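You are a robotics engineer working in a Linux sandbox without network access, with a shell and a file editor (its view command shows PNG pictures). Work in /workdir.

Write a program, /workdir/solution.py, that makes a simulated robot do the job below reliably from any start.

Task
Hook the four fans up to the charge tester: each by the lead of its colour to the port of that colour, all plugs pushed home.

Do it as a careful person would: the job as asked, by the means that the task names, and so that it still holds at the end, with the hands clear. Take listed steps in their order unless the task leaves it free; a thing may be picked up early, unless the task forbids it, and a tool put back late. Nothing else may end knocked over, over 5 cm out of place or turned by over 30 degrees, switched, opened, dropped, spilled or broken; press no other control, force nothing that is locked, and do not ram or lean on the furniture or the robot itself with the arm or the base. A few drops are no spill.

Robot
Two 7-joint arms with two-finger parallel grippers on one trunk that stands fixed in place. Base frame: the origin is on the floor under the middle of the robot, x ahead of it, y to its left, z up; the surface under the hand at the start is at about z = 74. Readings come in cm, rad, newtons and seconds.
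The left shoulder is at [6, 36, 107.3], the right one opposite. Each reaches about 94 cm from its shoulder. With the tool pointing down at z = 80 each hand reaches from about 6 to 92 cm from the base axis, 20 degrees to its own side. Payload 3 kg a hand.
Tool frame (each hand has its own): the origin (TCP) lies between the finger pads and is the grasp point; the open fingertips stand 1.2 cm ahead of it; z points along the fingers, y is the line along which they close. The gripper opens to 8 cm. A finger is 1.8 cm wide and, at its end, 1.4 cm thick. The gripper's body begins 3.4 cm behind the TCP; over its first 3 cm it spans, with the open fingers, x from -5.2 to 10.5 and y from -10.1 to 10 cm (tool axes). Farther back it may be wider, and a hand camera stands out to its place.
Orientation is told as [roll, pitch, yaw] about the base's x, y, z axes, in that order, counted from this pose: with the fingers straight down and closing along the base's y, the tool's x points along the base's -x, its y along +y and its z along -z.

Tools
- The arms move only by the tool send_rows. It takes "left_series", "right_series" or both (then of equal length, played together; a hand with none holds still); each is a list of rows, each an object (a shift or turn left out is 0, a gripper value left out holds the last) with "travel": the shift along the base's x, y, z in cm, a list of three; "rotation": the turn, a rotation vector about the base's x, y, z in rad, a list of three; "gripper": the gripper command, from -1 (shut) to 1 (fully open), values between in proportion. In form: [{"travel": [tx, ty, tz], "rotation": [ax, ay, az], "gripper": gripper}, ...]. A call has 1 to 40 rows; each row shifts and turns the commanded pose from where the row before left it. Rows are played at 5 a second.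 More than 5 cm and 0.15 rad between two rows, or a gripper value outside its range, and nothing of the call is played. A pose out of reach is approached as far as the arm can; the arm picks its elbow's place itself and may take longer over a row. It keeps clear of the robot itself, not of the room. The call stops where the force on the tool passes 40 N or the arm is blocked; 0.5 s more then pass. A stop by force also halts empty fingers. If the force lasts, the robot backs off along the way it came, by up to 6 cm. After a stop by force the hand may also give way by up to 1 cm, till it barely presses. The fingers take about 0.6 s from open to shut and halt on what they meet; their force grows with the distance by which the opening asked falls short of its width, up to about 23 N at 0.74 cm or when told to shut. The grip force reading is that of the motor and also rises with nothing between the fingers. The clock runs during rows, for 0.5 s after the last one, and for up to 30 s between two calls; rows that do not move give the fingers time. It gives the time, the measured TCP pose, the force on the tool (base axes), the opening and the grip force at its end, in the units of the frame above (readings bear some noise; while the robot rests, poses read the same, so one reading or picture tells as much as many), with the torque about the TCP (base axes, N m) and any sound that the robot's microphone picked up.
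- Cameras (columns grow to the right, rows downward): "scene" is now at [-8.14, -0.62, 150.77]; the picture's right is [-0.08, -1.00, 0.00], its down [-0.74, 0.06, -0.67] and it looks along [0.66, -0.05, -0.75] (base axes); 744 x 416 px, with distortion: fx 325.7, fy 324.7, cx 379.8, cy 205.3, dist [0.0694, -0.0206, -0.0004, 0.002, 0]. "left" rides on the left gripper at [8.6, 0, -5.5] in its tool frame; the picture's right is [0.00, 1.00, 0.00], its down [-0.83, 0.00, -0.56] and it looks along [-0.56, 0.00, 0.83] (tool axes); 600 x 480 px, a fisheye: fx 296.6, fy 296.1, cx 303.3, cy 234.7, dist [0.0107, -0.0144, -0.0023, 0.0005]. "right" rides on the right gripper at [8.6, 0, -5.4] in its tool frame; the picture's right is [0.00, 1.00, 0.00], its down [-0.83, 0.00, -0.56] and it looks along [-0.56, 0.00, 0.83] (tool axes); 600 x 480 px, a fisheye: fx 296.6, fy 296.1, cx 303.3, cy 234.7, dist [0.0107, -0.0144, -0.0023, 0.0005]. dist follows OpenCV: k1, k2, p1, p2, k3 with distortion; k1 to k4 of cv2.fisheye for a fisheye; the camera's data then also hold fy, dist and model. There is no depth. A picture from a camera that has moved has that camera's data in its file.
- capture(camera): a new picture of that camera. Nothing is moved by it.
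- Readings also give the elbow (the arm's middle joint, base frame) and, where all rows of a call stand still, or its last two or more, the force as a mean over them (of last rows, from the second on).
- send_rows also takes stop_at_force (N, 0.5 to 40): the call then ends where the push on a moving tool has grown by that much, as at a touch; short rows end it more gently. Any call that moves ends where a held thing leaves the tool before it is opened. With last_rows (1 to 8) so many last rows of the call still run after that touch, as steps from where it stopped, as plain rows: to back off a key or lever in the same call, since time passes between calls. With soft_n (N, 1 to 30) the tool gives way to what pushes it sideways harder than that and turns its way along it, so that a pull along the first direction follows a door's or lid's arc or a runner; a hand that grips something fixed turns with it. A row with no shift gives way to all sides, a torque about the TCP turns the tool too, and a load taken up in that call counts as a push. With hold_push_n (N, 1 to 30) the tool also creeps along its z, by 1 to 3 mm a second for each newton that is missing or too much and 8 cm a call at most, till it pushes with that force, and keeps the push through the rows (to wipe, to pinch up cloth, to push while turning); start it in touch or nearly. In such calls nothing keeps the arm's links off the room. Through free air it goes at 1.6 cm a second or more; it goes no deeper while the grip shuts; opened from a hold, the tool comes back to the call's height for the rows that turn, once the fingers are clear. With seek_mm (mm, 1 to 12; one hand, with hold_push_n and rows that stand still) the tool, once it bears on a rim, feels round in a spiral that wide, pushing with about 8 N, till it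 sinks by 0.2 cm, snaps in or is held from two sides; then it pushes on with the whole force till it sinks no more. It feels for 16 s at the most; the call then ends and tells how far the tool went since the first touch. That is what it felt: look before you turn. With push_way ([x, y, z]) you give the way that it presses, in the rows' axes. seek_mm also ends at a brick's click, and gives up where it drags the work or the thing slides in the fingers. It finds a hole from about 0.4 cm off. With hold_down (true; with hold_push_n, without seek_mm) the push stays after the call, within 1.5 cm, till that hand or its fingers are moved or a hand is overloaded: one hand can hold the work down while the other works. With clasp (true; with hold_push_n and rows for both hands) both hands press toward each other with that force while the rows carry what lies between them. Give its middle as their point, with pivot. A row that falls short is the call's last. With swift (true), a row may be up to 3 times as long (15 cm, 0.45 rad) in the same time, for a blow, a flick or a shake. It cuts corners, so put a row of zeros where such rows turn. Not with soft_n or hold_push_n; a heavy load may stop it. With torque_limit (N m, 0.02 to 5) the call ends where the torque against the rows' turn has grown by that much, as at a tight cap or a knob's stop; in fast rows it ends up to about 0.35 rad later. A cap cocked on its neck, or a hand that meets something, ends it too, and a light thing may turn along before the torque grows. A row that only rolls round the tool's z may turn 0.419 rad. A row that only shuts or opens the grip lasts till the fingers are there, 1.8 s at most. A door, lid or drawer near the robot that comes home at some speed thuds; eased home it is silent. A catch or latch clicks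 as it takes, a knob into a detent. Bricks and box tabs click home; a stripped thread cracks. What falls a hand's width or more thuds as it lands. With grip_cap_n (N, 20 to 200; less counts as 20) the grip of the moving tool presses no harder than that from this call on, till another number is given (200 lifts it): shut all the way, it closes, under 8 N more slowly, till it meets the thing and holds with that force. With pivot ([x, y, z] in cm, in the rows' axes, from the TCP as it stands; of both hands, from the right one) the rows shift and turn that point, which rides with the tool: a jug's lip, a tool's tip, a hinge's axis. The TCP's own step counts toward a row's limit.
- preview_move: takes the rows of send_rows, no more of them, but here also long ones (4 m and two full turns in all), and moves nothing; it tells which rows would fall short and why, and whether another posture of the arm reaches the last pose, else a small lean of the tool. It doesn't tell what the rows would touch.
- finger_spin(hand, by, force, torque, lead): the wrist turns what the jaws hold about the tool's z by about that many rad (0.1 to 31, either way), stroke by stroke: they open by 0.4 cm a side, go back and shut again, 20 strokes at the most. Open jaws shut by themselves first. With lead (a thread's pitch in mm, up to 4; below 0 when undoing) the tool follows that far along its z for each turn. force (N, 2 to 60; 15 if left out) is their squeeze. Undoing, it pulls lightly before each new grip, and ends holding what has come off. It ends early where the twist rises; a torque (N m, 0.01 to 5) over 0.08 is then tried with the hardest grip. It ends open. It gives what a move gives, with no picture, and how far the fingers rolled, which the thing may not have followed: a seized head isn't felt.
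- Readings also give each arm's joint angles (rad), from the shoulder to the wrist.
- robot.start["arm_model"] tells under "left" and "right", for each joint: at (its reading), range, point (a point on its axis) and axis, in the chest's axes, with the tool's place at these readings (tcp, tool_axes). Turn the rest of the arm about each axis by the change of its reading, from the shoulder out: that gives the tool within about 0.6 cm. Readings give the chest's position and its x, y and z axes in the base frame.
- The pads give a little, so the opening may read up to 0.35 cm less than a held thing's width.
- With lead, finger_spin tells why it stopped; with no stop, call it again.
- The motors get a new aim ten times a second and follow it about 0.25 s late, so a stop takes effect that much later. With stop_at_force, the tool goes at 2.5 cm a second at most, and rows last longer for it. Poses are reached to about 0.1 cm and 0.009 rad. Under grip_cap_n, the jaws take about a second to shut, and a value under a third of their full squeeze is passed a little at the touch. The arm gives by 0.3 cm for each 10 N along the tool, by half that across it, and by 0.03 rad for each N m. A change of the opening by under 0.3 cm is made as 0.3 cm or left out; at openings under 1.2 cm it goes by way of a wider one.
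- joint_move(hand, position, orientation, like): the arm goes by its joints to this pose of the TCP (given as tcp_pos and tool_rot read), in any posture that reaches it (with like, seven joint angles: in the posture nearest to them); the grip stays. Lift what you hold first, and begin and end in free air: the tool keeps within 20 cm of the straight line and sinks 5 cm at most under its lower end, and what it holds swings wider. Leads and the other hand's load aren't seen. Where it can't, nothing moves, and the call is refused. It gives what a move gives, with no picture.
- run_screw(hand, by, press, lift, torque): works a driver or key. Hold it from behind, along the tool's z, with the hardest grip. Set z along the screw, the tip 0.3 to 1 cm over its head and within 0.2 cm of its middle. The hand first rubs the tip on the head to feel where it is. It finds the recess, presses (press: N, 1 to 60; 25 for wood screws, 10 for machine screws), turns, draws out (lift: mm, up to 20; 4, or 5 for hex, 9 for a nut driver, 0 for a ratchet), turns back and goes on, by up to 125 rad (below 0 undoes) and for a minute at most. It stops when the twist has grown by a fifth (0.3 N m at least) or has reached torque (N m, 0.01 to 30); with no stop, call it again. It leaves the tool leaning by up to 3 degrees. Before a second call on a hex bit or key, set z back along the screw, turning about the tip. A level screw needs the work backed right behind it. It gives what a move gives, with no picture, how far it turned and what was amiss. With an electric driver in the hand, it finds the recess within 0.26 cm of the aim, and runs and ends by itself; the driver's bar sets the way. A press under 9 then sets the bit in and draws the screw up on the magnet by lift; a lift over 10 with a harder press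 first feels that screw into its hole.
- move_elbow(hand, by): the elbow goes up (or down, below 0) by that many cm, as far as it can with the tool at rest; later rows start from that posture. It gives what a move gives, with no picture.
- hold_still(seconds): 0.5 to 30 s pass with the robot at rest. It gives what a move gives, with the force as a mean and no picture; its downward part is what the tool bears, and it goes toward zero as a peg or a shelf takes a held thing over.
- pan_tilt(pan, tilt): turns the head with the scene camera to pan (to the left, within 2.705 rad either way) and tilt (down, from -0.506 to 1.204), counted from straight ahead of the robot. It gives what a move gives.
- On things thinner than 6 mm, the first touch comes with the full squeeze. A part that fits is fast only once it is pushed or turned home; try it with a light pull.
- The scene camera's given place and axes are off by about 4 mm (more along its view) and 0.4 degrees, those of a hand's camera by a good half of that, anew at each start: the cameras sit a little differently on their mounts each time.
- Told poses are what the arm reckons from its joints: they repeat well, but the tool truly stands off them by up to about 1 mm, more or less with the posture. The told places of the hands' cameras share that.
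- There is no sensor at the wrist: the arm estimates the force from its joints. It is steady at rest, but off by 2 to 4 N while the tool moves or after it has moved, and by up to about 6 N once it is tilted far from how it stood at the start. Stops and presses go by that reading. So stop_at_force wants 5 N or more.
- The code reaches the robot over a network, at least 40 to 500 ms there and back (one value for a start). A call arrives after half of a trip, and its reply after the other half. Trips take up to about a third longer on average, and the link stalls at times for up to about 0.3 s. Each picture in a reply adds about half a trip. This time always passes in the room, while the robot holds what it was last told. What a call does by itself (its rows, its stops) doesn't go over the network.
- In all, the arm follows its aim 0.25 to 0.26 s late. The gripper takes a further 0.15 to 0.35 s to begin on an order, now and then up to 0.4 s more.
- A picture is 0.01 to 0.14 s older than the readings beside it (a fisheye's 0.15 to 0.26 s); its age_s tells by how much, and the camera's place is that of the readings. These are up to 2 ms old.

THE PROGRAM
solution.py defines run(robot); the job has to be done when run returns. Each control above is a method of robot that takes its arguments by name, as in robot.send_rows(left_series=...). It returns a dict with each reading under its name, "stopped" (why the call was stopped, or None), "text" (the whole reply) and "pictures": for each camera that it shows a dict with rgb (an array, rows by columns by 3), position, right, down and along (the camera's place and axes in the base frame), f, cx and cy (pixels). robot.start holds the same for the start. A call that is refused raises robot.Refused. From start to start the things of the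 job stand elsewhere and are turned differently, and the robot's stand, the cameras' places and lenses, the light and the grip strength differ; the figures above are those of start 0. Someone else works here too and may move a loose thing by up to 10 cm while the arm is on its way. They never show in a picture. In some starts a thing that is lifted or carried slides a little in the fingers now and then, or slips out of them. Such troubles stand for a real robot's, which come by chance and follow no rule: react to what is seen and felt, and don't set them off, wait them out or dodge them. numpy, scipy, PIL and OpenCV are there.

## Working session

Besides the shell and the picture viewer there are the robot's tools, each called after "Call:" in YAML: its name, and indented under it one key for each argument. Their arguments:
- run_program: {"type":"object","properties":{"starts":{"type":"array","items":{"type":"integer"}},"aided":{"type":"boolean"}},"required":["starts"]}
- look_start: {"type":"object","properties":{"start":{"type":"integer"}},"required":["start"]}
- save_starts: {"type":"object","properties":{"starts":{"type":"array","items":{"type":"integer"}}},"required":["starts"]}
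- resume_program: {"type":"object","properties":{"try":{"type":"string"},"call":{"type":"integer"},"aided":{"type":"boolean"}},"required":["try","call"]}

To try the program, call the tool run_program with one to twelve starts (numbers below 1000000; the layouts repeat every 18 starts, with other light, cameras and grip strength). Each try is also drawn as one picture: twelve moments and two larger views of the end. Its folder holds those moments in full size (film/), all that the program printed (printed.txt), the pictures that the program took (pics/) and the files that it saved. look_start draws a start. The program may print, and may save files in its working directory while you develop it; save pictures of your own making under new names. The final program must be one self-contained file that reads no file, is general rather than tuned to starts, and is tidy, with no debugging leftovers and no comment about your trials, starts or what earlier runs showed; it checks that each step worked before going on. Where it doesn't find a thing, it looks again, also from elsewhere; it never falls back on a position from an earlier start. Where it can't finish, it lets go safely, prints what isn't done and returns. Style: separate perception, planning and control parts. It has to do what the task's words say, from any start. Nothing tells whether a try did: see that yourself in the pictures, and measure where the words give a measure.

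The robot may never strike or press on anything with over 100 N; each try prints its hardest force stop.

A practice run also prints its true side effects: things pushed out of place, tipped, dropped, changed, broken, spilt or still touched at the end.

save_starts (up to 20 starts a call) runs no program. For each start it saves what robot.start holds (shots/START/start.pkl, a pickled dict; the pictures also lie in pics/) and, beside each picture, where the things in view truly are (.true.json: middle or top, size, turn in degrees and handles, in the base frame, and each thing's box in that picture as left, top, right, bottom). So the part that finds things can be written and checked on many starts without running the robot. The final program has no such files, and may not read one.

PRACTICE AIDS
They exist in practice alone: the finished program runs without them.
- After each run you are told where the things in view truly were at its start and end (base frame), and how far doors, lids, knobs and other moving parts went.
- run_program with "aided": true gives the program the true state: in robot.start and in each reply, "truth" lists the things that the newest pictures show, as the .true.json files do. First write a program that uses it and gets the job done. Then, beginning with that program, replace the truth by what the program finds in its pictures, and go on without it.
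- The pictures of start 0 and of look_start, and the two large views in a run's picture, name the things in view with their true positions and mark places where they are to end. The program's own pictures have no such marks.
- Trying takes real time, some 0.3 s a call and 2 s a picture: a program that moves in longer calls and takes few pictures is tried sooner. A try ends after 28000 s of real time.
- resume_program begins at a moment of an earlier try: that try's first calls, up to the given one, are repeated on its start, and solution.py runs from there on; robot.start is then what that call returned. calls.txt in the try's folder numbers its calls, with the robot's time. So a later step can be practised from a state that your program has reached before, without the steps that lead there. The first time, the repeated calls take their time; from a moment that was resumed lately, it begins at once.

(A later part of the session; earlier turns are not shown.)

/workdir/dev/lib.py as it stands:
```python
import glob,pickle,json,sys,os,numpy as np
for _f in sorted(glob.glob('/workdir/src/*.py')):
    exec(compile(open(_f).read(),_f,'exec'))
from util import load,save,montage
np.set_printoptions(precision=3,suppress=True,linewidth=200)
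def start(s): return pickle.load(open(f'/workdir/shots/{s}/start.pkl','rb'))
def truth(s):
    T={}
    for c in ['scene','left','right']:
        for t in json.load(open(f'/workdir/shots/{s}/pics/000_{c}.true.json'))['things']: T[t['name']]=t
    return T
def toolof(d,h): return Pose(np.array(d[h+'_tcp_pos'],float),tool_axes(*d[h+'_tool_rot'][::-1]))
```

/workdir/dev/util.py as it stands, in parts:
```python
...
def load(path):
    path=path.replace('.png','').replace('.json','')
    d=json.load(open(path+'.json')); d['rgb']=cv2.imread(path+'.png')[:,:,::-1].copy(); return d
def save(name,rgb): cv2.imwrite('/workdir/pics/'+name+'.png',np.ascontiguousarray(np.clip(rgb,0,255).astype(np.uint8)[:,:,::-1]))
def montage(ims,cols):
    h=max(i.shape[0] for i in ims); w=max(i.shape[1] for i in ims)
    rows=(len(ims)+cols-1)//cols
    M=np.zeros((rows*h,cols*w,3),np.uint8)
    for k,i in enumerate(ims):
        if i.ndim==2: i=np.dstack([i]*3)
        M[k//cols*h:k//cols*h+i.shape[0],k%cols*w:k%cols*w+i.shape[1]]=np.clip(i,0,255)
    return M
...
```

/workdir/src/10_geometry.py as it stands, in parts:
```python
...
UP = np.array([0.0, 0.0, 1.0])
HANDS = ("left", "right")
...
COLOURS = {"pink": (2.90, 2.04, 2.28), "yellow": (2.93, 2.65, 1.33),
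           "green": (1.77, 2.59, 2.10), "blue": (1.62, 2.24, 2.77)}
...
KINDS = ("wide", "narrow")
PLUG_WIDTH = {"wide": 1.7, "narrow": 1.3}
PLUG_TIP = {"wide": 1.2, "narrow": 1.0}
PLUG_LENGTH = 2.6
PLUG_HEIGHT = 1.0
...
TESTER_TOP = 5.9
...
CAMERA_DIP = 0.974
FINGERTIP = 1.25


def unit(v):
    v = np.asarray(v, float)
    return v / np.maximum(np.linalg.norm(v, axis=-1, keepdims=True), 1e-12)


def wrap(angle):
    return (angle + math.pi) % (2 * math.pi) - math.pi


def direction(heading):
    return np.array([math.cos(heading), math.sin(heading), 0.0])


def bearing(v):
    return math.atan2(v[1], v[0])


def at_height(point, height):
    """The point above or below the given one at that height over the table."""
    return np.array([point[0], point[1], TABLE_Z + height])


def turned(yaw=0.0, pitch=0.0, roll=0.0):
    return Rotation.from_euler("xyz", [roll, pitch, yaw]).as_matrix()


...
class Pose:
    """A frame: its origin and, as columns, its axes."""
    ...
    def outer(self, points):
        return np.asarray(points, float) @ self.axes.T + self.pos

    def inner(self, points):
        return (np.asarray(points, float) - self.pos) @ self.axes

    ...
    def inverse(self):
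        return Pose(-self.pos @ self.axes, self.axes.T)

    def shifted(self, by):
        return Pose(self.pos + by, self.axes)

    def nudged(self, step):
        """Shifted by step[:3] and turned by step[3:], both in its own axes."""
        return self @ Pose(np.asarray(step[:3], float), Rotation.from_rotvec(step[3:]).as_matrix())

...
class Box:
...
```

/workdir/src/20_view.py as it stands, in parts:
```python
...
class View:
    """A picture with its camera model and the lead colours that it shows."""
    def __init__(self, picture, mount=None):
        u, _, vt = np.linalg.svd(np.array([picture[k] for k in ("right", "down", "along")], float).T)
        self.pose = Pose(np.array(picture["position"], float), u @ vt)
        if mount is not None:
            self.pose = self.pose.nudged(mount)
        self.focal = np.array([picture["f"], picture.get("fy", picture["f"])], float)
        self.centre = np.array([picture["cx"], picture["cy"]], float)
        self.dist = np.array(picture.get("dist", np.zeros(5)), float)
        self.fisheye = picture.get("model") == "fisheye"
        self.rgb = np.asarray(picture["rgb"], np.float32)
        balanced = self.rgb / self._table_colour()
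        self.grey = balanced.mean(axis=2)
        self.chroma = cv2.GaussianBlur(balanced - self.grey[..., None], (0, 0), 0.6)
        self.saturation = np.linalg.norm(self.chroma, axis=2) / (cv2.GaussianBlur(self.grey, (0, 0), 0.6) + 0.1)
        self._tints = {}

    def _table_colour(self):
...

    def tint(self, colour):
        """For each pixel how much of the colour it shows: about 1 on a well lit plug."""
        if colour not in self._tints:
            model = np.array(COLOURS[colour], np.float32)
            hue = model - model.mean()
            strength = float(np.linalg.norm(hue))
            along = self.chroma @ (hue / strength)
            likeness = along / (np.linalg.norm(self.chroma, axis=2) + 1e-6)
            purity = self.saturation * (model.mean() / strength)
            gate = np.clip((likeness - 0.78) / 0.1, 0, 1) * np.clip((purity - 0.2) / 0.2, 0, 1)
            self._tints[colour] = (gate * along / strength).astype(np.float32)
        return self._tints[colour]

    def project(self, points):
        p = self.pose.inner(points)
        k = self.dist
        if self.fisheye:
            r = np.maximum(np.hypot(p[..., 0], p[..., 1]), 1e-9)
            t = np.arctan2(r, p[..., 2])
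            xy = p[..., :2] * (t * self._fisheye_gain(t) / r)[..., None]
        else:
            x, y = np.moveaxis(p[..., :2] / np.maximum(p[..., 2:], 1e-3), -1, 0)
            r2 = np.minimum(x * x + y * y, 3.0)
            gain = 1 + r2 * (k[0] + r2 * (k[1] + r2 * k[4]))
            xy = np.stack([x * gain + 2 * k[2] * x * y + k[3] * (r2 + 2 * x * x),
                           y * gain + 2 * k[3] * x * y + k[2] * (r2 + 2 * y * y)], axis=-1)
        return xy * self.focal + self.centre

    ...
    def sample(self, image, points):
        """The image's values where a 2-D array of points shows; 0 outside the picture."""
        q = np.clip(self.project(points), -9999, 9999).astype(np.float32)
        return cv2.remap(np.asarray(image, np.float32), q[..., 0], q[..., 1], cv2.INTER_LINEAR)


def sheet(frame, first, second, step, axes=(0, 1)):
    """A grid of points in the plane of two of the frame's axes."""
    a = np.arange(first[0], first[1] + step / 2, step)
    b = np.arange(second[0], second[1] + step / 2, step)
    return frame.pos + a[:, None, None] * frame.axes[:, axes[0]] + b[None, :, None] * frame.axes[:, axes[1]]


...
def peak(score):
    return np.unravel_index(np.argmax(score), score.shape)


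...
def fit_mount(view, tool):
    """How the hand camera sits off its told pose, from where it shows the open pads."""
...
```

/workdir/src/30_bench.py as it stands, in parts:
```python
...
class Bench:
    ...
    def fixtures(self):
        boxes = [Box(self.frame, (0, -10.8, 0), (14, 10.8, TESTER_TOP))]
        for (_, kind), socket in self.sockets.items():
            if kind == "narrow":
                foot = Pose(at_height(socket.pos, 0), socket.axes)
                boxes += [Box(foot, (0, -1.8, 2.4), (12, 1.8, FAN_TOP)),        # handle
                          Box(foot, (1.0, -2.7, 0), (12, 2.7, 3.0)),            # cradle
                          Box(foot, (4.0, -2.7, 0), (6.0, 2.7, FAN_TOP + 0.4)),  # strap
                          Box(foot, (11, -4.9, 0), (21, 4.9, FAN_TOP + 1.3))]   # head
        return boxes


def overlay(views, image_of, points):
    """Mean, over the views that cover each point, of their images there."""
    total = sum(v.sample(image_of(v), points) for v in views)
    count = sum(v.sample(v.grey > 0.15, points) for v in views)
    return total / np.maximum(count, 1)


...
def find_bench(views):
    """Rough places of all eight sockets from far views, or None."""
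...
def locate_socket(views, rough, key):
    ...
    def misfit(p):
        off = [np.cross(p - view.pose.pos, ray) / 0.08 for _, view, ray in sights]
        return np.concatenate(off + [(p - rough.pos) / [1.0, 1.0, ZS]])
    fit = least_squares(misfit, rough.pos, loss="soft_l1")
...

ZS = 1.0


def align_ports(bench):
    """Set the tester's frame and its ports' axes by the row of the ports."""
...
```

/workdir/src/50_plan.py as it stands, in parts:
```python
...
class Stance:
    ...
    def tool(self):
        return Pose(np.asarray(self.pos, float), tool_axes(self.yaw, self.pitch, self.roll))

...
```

View /workdir/pics/a.png

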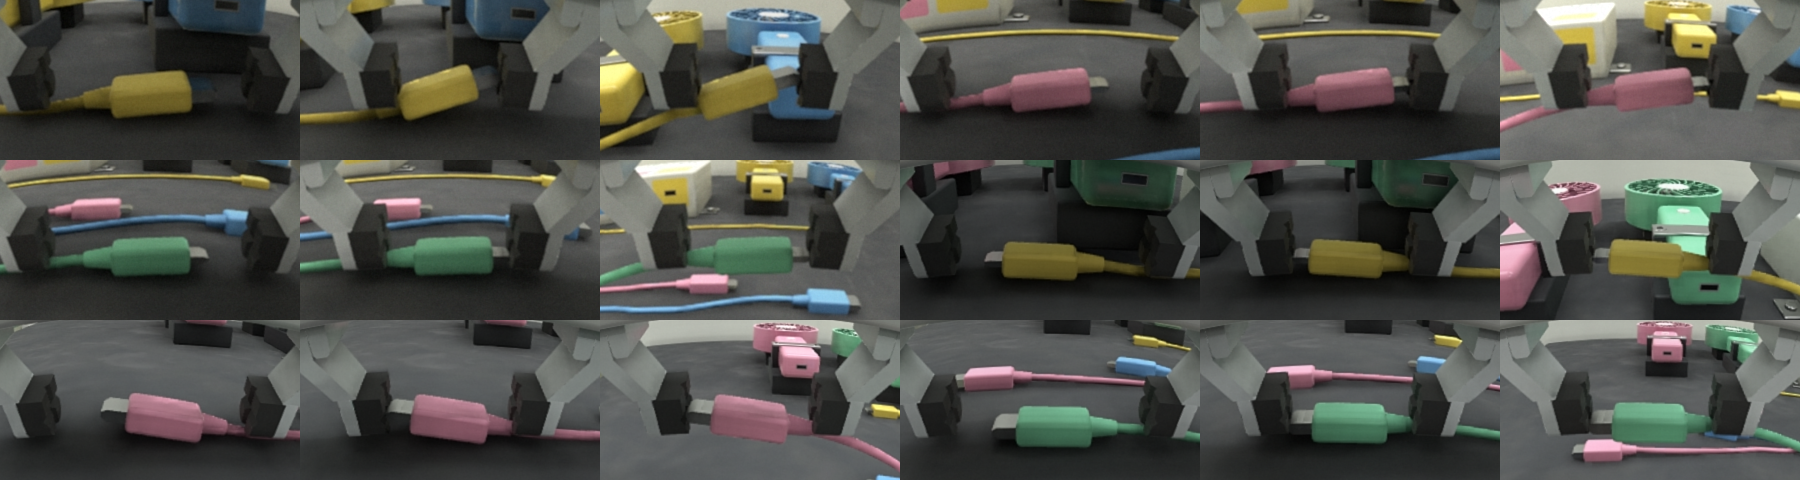

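```bash
cd /workdir/src; python3 - <<'EOF'
s=open('20_view.py').read()
a=s.index('    def tint(self, colour):'); b=s.index('    def project(self, points):')
s=s[:a]+'''    def _shades(self, colour):
        if colour not in self._known:
            model = np.array(COLOURS[colour], np.float32)
            hue = model - model.mean()
            strength = float(np.linalg.norm(hue))
            along = self.chroma @ (hue / strength)
            alike = np.clip((along / (np.linalg.norm(self.chroma, axis=2) + 1e-6) - 0.78) / 0.1, 0, 1)
            purity = alike * self.saturation * (model.mean() / strength) * np.clip((along - 0.04) / 0.04, 0, 1)
            tint = np.clip((purity - 0.2) / 0.2, 0, 1) * along / strength
            nearby = cv2.getStructuringElement(cv2.MORPH_ELLIPSE, (7, 7))
            blend = np.sqrt(np.maximum(tint * purity, 0))
            cover = np.clip((blend / np.maximum(cv2.dilate(blend, nearby), 0.45) - 0.2) / 0.55, 0, 1)
            self._known[colour] = tint.astype(np.float32), cover.astype(np.float32)
        return self._known[colour]

    def tint(self, colour):
        """For each pixel how much of the colour it shows: about 1 on a well lit plug."""
        return self._shades(colour)[0]

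    def cover(self, colour):
        """For each pixel the share that things of the colour cover, in light or shade."""
        return self._shades(colour)[1]

    def unhidden(self, boxes):
        """The pixels that show neither the camera's own hand nor one of the boxes."""
        mask = self.clear.astype(np.uint8)
        for box in boxes:
            corners = box.corners(0.2)
            if self.pose.inner(corners)[:, 2].min() > 0:
                cv2.fillConvexPoly(mask, cv2.convexHull(np.round(self.project(corners)).astype(np.int32)), 0)
        return mask

    def mask_hand(self, tool, opening):
        """Leave out what lies outside the lens's circle or shows the hand."""
        rows, cols = np.indices(self.grey.shape)
        self.clear = np.hypot(cols - self.centre[0], rows - self.centre[1]) < 1.03 * self.focal[0]
        rim = self.project(tool.outer([(2.9, y, -HAND_BODY) for y in np.linspace(-14, 14, 29)]))
        self.clear &= rows < np.interp(cols[0], *rim.T)
        fingers = [Box(tool, (-0.9, min(s * y, s * (y + thick)), back), (0.9, max(s * y, s * (y + thick)), front))
                   for s in (1, -1) for y, thick, back, front in (
                       (opening / 2 - 0.05, 1.5, -1.0, FINGERTIP), (opening / 2 + 0.5, 2.5, -HAND_BODY, -0.8))]
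        self.clear = self.unhidden(fingers) > 0

'''+s[b:]
s=s.replace("        self._tints = {}\n","        self.clear = np.ones(self.grey.shape, bool)\n        self._known = {}\n")
open('20_view.py','w').write(s)
s=open('10_geometry.py').read()
s=s.replace("FINGERTIP = 1.25\n","FINGERTIP = 1.25\nHAND_BODY = 3.4\n")
open('10_geometry.py','w').write(s)
s=open('30_bench.py').read()
s=s.replace('''    total = sum(v.sample(image_of(v), points) for v in views)
    count = sum(v.sample(v.grey > 0.15, points) for v in views)
''','''    total = sum(v.sample(image_of(v) * v.clear, points) for v in views)
    count = sum(v.sample(v.clear, points) for v in views)
''')
s=s.replace("boxes = [Box(self.frame, (0, -10.8, 0), (14, 10.8, TESTER_TOP))]","boxes = [Box(self.frame, (0, y, 0), (14, y + 5.4, TESTER_TOP)) for y in (-10.8, -5.4, 0, 5.4)]")
s=s.replace("[1.0, 1.0, ZS]","[1.0, 1.0, 0.15]").replace("ZS = 1.0\n\n\n","")
s+='''
def find_table(views, frame):
    """The stretch of the grey table top that lies before the fixtures."""
    step = 0.4
    points = sheet(frame, (-60, -2), (-80, 80), step)
    grey = overlay(views, lambda v: (cv2.blur(v.saturation, (5, 5)) < 0.065) & (np.abs(v.grey - 1) < 0.45), points)
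    depth, across = frame.inner(points[:, 0])[:, 0], frame.inner(points[0])[:, 1]

    def edge(places, share):
        """The first place, going outward, where the top has ended."""
        ended = np.flatnonzero(ndimage.maximum_filter1d(share, 5) < 0.45)
        return places[max(ended[0] - 2, 0)] if len(ended) else places[-1]
    ahead = depth < -15
    front = edge(depth[ahead][::-1], grey[ahead][:, np.abs(across) < 45].mean(axis=1)[::-1])
    share = grey[depth > front + 2].mean(axis=0)
    left, right = across > 25, across < -25
    return Box(frame, (front, edge(across[right][::-1], share[right][::-1]), -50), (50, edge(across[left], share[left]), 50))

'''
open('30_bench.py','w').write(s)
EOF
cat > 40_plugs.py <<'EOF'

@dataclass
class Plug:
    """A plug's frame lies in the middle of its coloured body, with x toward the metal tip."""
    colour: str
    kind: str
    pose: Pose
    misfit: float = 0.0

    @property
    def key(self):
        return self.colour, self.kind

    @property
    def on_edge(self):
        return abs(self.pose.axes[2, 2]) < 0.7

    @property
    def width(self):
        return PLUG_HEIGHT if self.on_edge else PLUG_WIDTH[self.kind]

    def box(self):
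        half = np.array([PLUG_LENGTH, PLUG_WIDTH[self.kind], PLUG_HEIGHT]) / 2
        return Box(self.pose, tuple(-half - [0.8, 0, 0]), tuple(half + [PLUG_TIP[self.kind], 0, 0]))


@dataclass
class Scene:
    """The loose plugs, and by colour the places on the table where the leads show."""
    plugs: list = field(default_factory=list)
    cords: dict = field(default_factory=dict)

    def room(self, points, colour):
        """How far each point lies from the nearest lead of another colour."""
        others = np.vstack([[[1e3, 1e3, 0]]] + [c for name, c in self.cords.items() if name != colour])
        return cKDTree(others[:, :2]).query(np.asarray(points)[..., :2])[0]


def seat(socket):
    """The frame of a plug that is home in the socket."""
    return Pose(socket.outer([-PLUG_LENGTH / 2 - 0.05, 0, 0]), socket.axes)


def plug_solids(kind):
    """Corner points of the plug's rounded body, its boot and the first bit of its cord."""
    radius = 0.2
    core = np.array([PLUG_LENGTH, PLUG_WIDTH[kind], PLUG_HEIGHT]) / 2 - radius
    corner = core + radius * unit([(1, 0, 0), (0, 1, 0), (0, 0, 1), (1, 1, 0), (1, 0, 1), (0, 1, 1)])
    body = np.vstack([corner * signs for signs in itertools.product((1, -1), repeat=3)])

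    def rings(*levels):
        return np.array([(x, r * math.cos(a), r * math.sin(a)) for x, r in levels for a in np.arange(10) * math.pi / 5])
    return body, rings((-1.3, 0.38), (-2.15, 0.26)), rings((-2.1, 0.19), (-2.9, 0.19))


def outline_distance(view, pose, solids, pixels):
    """Signed distance of the pixels from the solids' outline in the view."""
    distances = []
    for solid in solids:
        hull = cv2.convexHull(view.project(pose.outer(solid)).astype(np.float32))[:, 0].astype(float)
        normals = unit((np.roll(hull, -1, axis=0) - hull)[:, ::-1] * [1, -1])
        distances.append((pixels @ normals.T - (hull * normals).sum(axis=1)).max(axis=1))
    return np.min(distances, axis=0)


def fit_plug(view, usable, guess, spread):
    """Fit the plug's outline to the view.

    spread tells how far off the guess may be, as shifts and turns in the
    plug's own axes. The misfit is the wrongly covered share of the outline's area.
    """
    solids, spread = plug_solids(guess.kind), np.asarray(spread, float)
    scale = view.focal[0] / np.linalg.norm(guess.pose.pos - view.pose.pos)
    middle = view.project(guess.pose.pos)
    foreign = np.max([view.cover(c) for c in COLOURS if c != guess.colour], axis=0)
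    rows, cols = np.nonzero(usable * (cv2.dilate(foreign, None) < 0.5))
    near = np.hypot(cols - middle[0], rows - middle[1]) < 3.2 * scale
    rows, cols = rows[near], cols[near]
    pixels = np.stack([cols, rows], axis=1).astype(float)

    def drawn(step, chosen, soft):
        distance = outline_distance(view, guess.pose.nudged(step[:6] * spread), solids, pixels[chosen])
        return np.clip(0.5 - (distance - OUTLINE_GROWTH - 0.2 * step[6]) / soft, 0, 1)

    step = np.zeros(7)
    for blur in (0.22 * scale, 0.08 * scale, 0.5):
        soft = 2.5 * math.hypot(blur, 0.7)
        pose = guess.pose.nudged(step[:6] * spread)
        judged = np.linalg.norm(pixels - view.project(pose.outer([-3.3, 0, 0])), axis=1) > np.linalg.norm(
            np.subtract(*view.project(pose.outer([(-3.3, 0, 0), (-2.2, 0, 0)]))))
        stride = max(1, int(blur))
        chosen = judged & (np.abs(outline_distance(view, pose, solids, pixels)) < 1.5 * soft + 1)
        chosen &= (rows % stride == 0) & (cols % stride == 0)
        if chosen.sum() < 12:
            return Plug(guess.colour, guess.kind, guess.pose, 9.0)
        seen = cv2.GaussianBlur(view.cover(guess.colour), (0, 0), blur)[rows, cols]

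        def misfit(s):
            return np.concatenate([(drawn(s - 1, chosen, soft) - seen[chosen]) * stride, s - 1])
        step = least_squares(misfit, step + 1, diff_step=0.01, max_nfev=12, xtol=1e-3, ftol=1e-3).x - 1
    model = drawn(step, judged, soft)
    wrong = np.square(model - seen[judged]).sum() + np.square(step).sum()
    return Plug(guess.colour, guess.kind, guess.pose.nudged(step[:6] * spread), wrong / max(model.sum(), 1))


OUTLINE_GROWTH = 0.3


def lying(place, heading, kind, on_edge=False):
    """The frame of a plug that rests on the table."""
    height = (PLUG_WIDTH[kind] if on_edge else PLUG_HEIGHT) / 2
    return Pose(at_height(place, height), turned(heading, 0, math.pi / 2 * on_edge))


def thick_ends(cover, points, step):
    """Places and headings in a top view where a lead ends in something like a plug."""
    def block(xs, ys):
        return np.array(list(itertools.product(xs, ys))) / step
    parts = ((block(np.linspace(-1.1, 1.1, 7), (-0.5, -0.25, 0, 0.25, 0.5)), 1.0),
             (block(np.linspace(-1.1, 1.1, 5), (-1.5, -1.2, 1.2, 1.5)), -0.6),
             (block((1.8, 2.2, 2.6), (-0.6, -0.3, 0, 0.3, 0.6)), -0.7),
             (block((-1.9, -2.3), (-0.8, 0.8)), -0.4),
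             (block((-1.7, -2.1, -2.5, -2.9), (0,)), 0.25))
    disc = cv2.getStructuringElement(cv2.MORPH_ELLIPSE, (round(1.4 / step) | 1,) * 2).astype(np.float32)
    thick = cv2.filter2D(cover, -1, disc / disc.sum())
    first = bearing(points[1, 0] - points[0, 0])
    shifts = block(np.linspace(-0.9, 0.9, 9), np.linspace(-0.9, 0.9, 9))
    angles = np.radians(np.arange(0, 360, 8))
    spins = np.array([turned(a)[:2, :2].T for a in angles])
    ends = []
    for _ in range(6):
        cell = peak(thick)
        if thick[cell] < 0.62:
            break
        cv2.circle(thick, (int(cell[1]), int(cell[0])), round(2.2 / step), 0, -1)
        score = sum(weight * ndimage.map_coordinates(
            cover, np.moveaxis(np.array(cell) + shifts[:, None, None] + part @ spins, -1, 0), order=1).mean(axis=-1)
            for part, weight in parts)
        i, j = peak(score)
        if score[i, j] > 0.65:
            place = points[cell] + turned(first) @ [*(shifts[i] * step), 0]
            ends.append((score[i, j], place, first + angles[j]))
    return [end[1:] for end in sorted(ends, key=lambda end: -end[0])]


def read_plug(view, usable, colour, place, heading, close):
    """The fits of each kind of plug, lying flat or, in a close view, on edge; best first."""
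    fits = []
    for kind, on_edge in itertools.product(KINDS, (False, True) if close else (False,)):
        spread = (1, 0.05, 1, 0.03, 0.3, 0.04) if on_edge else (1, 1, 0.05, 0.03, 0.04, 0.3)
        plug = fit_plug(view, usable, Plug(colour, kind, lying(place, heading, kind, on_edge)), spread)
        plug.misfit += 0.004 * on_edge
        fits.append(plug)
    return sorted(fits, key=lambda plug: plug.misfit)


def read_scene(views, points, boxes, wanted, close=False):
    """Map the leads over the grid of points and find the wanted plugs, given as keys."""
    step = np.linalg.norm(points[1, 0] - points[0, 0])
    usable = [view.unhidden(boxes) for view in views]
    ranges = np.array([np.where(view.sample(mask, points) > 0.5, np.linalg.norm(points - view.pose.pos, axis=-1), 1e3)
                       for view, mask in zip(views, usable)])
    nearest = np.argmin(ranges, axis=0)
    scene = Scene()
    for colour in COLOURS:
        cover = np.choose(nearest, [v.sample(v.cover(colour) * mask, points) for v, mask in zip(views, usable)])
        _, labels, stats, _ = cv2.connectedComponentsWithStats((cover > 0.5).astype(np.uint8))
        scene.cords[colour] = points[(labels > 0) & (stats[labels, cv2.CC_STAT_AREA] * step ** 2 > 0.4)]
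        kinds = [kind for kind in KINDS if (colour, kind) in wanted]
        readings = []
        for place, heading in thick_ends(cover, points, step)[:3] if kinds else []:
            i = nearest[peak(-np.linalg.norm(points - place, axis=-1))]
            fits = read_plug(views[i], usable[i], colour, place, heading, close)
            if fits[0].misfit < 0.45 and all(np.linalg.norm(fits[0].pose.pos - r[0].pose.pos) > 1.0 for r in readings):
                readings.append([plug for plug in fits if plug.kind in kinds])
        count = min(len(readings), len(kinds))
        choices = [plugs for some in itertools.combinations(readings, count) for plugs in itertools.product(*some)
                   if len({plug.kind for plug in plugs}) == count]
        scene.plugs += min(choices, key=lambda plugs: sum(plug.misfit for plug in plugs))
    return scene

EOF
cd ../dev; cat >> lib.py <<'EOF'
def handviews(d):
    vs=[]
    for h in HANDS:
        v=View(d['pictures'][h],fit_mount(View(d['pictures'][h]),toolof(d,h)));v.mask_hand(toolof(d,h),8);vs.append(v)
    return vs
_CAM=Pose(np.array([8.57,0.0,-5.5]),np.array([[0,1,0],[-0.827,0,-0.562],[-0.562,0,0.827]]).T)
def runview(path,mount=None,opening=8):
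    p=load(path);v=View(p,mount)
    if v.fisheye:
        v.tool=View(p).pose@_CAM.inverse();v.mask_hand(v.tool,opening)
    return v
def runmounts(run):
    out={}
    for h in HANDS:
        v=runview(f'{run}/pics/000_{h}');out[h]=fit_mount(v,v.tool)
    return out
def trueplug(t):
    k,c,_=t['name'].split();hd=math.radians(t['yaw']+90)
    return Plug(c,k,Pose(np.array(t['centre'])-direction(hd)*(0.2 if k=='wide' else 0.1),turned(hd)))
def drawplug(v,p,r=50,s=4):
    m=np.round(v.project(p.pose.pos)).astype(int)
    im=cv2.resize(cv2.getRectSubPix(v.rgb.astype(np.uint8),(2*r+1,2*r+1),(float(m[0]),float(m[1]))),None,fx=s,fy=s,interpolation=cv2.INTER_CUBIC)
    for so in plug_solids(p.kind):
        q=(v.project(p.pose.outer(so))-m+r+0.5)*s-0.5
        cv2.polylines(im,[cv2.convexHull(np.round(q).astype(np.int32))],True,(255,0,0),1)
    cv2.putText(im,f'{p.kind} {p.misfit:.3f}',(3,15),0,0.5,(255,255,255),1)
    return im
EOF
cat > t_plugs.py <<'EOF'
from lib import *
import time
ims=[]
for s in (13,10,2):
    run=f'../runs/007_start{s}';M=runmounts(run)
    fs=[f for f in sorted(glob.glob(run+'/pics/*.png')) if '/000_' not in f][:2]
    vs=[runview(f,M['left' if 'left' in f else 'right']) for f in fs]
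    b=find_bench(handviews(start(s))+vs)
    tb=find_table(vs,b.frame);print(b.frame.pos,tb.low,tb.high)
    t0=time.time()
    sc=read_scene(vs,sheet(b.frame.shifted(0.55*UP),(tb.low[0],15),(tb.low[1],tb.high[1]),0.15),b.fixtures(),set(b.sockets));print(time.time()-t0)
    T=truth(s)
    for p in sc.plugs:
        t=trueplug(T[f'{p.kind} {p.colour} plug']);print(s,p.key,round(p.misfit,3),t.pose.inner(p.pose.pos),round(math.degrees(wrap(p.pose.heading-t.pose.heading)),1))
        ims.append(drawplug(min(vs,key=lambda v:np.linalg.norm(v.pose.pos-p.pose.pos)),p,22,5))
run='../runs/002_start0';M=runmounts(run);T=truth(0)
for n in ['022_right','024_right','029_left','032_left','038_left']:
    v=runview(f'{run}/pics/{n}',M[n[4:]])
    for t in T.values():
        if 'plug' not in t['name']: continue
        t=trueplug(t)
        if np.linalg.norm(t.pose.pos-v.pose.pos)>19 or not v.sample(v.clear,t.pose.pos[None,None])[0,0]: continue
        sc=read_scene([v],sheet(Pose(t.pose.pos,np.eye(3)),(-6,6),(-6,6),0.1),[],{(t.colour,k) for k in KINDS},True)
        for p in sc.plugs:
            print(n,t.key,p.key,p.on_edge,t.pose.inner(p.pose.pos),round(math.degrees(wrap(p.pose.heading-t.pose.heading)),1),[(q.kind,q.on_edge,round(float(q.misfit),3)) for q in read_plug(v,v.unhidden([]),t.colour,p.pose.pos,p.pose.heading,True)][:2])
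            ims.append(drawplug(v,p,56,2))
save('a',montage(ims,8))
EOF
python3 t_plugs.py
```

```text
[ 62.6 -12.   74. ] (np.float64(-34.00000000000009), np.float64(-60.39999999999972), -50) (50, np.float64(60.400000000001995), 50)
1.5350749492645264
13 ('pink', 'wide') 0.019 [0.176 0.202 0.003] 0.7
13 ('pink', 'narrow') 0.034 [ 0.197 -0.077  0.003] -0.2
13 ('yellow', 'narrow') 0.019 [0.186 0.102 0.004] -0.2
13 ('yellow', 'wide') 0.02 [ 0.311 -0.017  0.001] 0.7
13 ('green', 'narrow') 0.02 [ 0.177 -0.079  0.003] -0.7
13 ('green', 'wide') 0.017 [0.193 0.21  0.002] 0.2
13 ('blue', 'narrow') 0.021 [ 0.18   0.06  -0.198] 2.0
13 ('blue', 'wide') 0.019 [ 0.161 -0.043  0.002] -0.2
[77.4 -2.  74. ] (np.float64(-34.00000000000009), np.float64(-60.39999999999972), -50) (50, np.float64(60.400000000001995), 50)
1.704770803451538
10 ('pink', 'narrow') 0.028 [ 0.246 -0.038  0.001] 1.6
10 ('pink', 'wide') 0.014 [ 0.173 -0.025  0.003] -0.5
10 ('yellow', 'narrow') 0.015 [ 0.194 -0.03   0.002] -0.5
10 ('yellow', 'wide') 0.02 [ 0.238 -0.105  0.001] 1.0
10 ('green', 'wide') 0.014 [0.197 0.064 0.002] 0.6
10 ('green', 'narrow') 0.02 [ 0.239 -0.082  0.002] -0.1
10 ('blue', 'narrow') 0.013 [0.202 0.006 0.002] 0.1
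10 ('blue', 'wide') 0.016 [ 0.243 -0.065  0.002] 0.5
[ 72.579 -12.097  74.   ] (np.float64(-34.40000000000009), np.float64(-60.79999999999972), -50) (50, np.float64(60.00000000000199), 50)
1.6484787464141846
2 ('pink', 'narrow') 0.023 [ 0.196 -0.109  0.002] -0.4
2 ('pink', 'wide') 0.023 [ 0.17  -0.208  0.004] 0.4
2 ('yellow', 'narrow') 0.021 [ 0.323 -0.218  0.003] -0.6
2 ('yellow', 'wide') 0.013 [ 0.22  -0.093  0.001] 1.6
2 ('green', 'narrow') 0.016 [ 0.161 -0.084  0.002] 0.1
2 ('green', 'wide') 0.013 [ 0.225 -0.174  0.003] 0.6
2 ('blue', 'narrow') 0.013 [ 0.062 -0.144  0.001] -0.7
2 ('blue', 'wide') 0.015 [ 0.255 -0.094  0.   ] 0.7
022_right ('blue', 'wide') ('blue', 'wide') False [0.153 0.042 0.033] 0.3 [('wide', np.False_, 0.012), ('narrow', np.False_, 0.153)]
024_right ('pink', 'narrow') ('pink', 'narrow') False [0.237 0.063 0.021] -1.6 [('narrow', np.False_, 0.013), ('narrow', np.True_, 0.057)]
024_right ('green', 'narrow') ('green', 'narrow') False [0.149 0.029 0.065] 1.4 [('narrow', np.False_, 0.013), ('narrow', np.True_, 0.037)]
024_right ('blue', 'wide') ('blue', 'wide') False [0.176 0.079 0.141] 0.1 [('wide', np.False_, 0.013), ('narrow', np.False_, 0.158)]
029_left ('green', 'wide') ('green', 'wide') False [-0.199  0.029  0.036] -0.2 [('wide', np.False_, 0.199), ('wide', np.True_, 0.435)]
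029_left ('blue', 'narrow') ('blue', 'narrow') False [0.226 0.018 0.109] -1.3 [('narrow', np.False_, 0.025), ('narrow', np.True_, 0.045)]
032_left ('green', 'wide') ('green', 'wide') False [-0.317  0.098 -0.005] 174.1 [('wide', np.True_, 0.249), ('wide', np.False_, 0.268)]
032_left ('blue', 'narrow') ('blue', 'narrow') False [-0.115  0.037  0.018] 0.2 [('narrow', np.False_, 0.18), ('wide', np.False_, 0.255)]
038_left ('pink', 'wide') ('pink', 'wide') False [-0.085 -0.242 -0.044] -1.1 [('wide', np.False_, 0.03), ('wide', np.True_, 0.068)]
```

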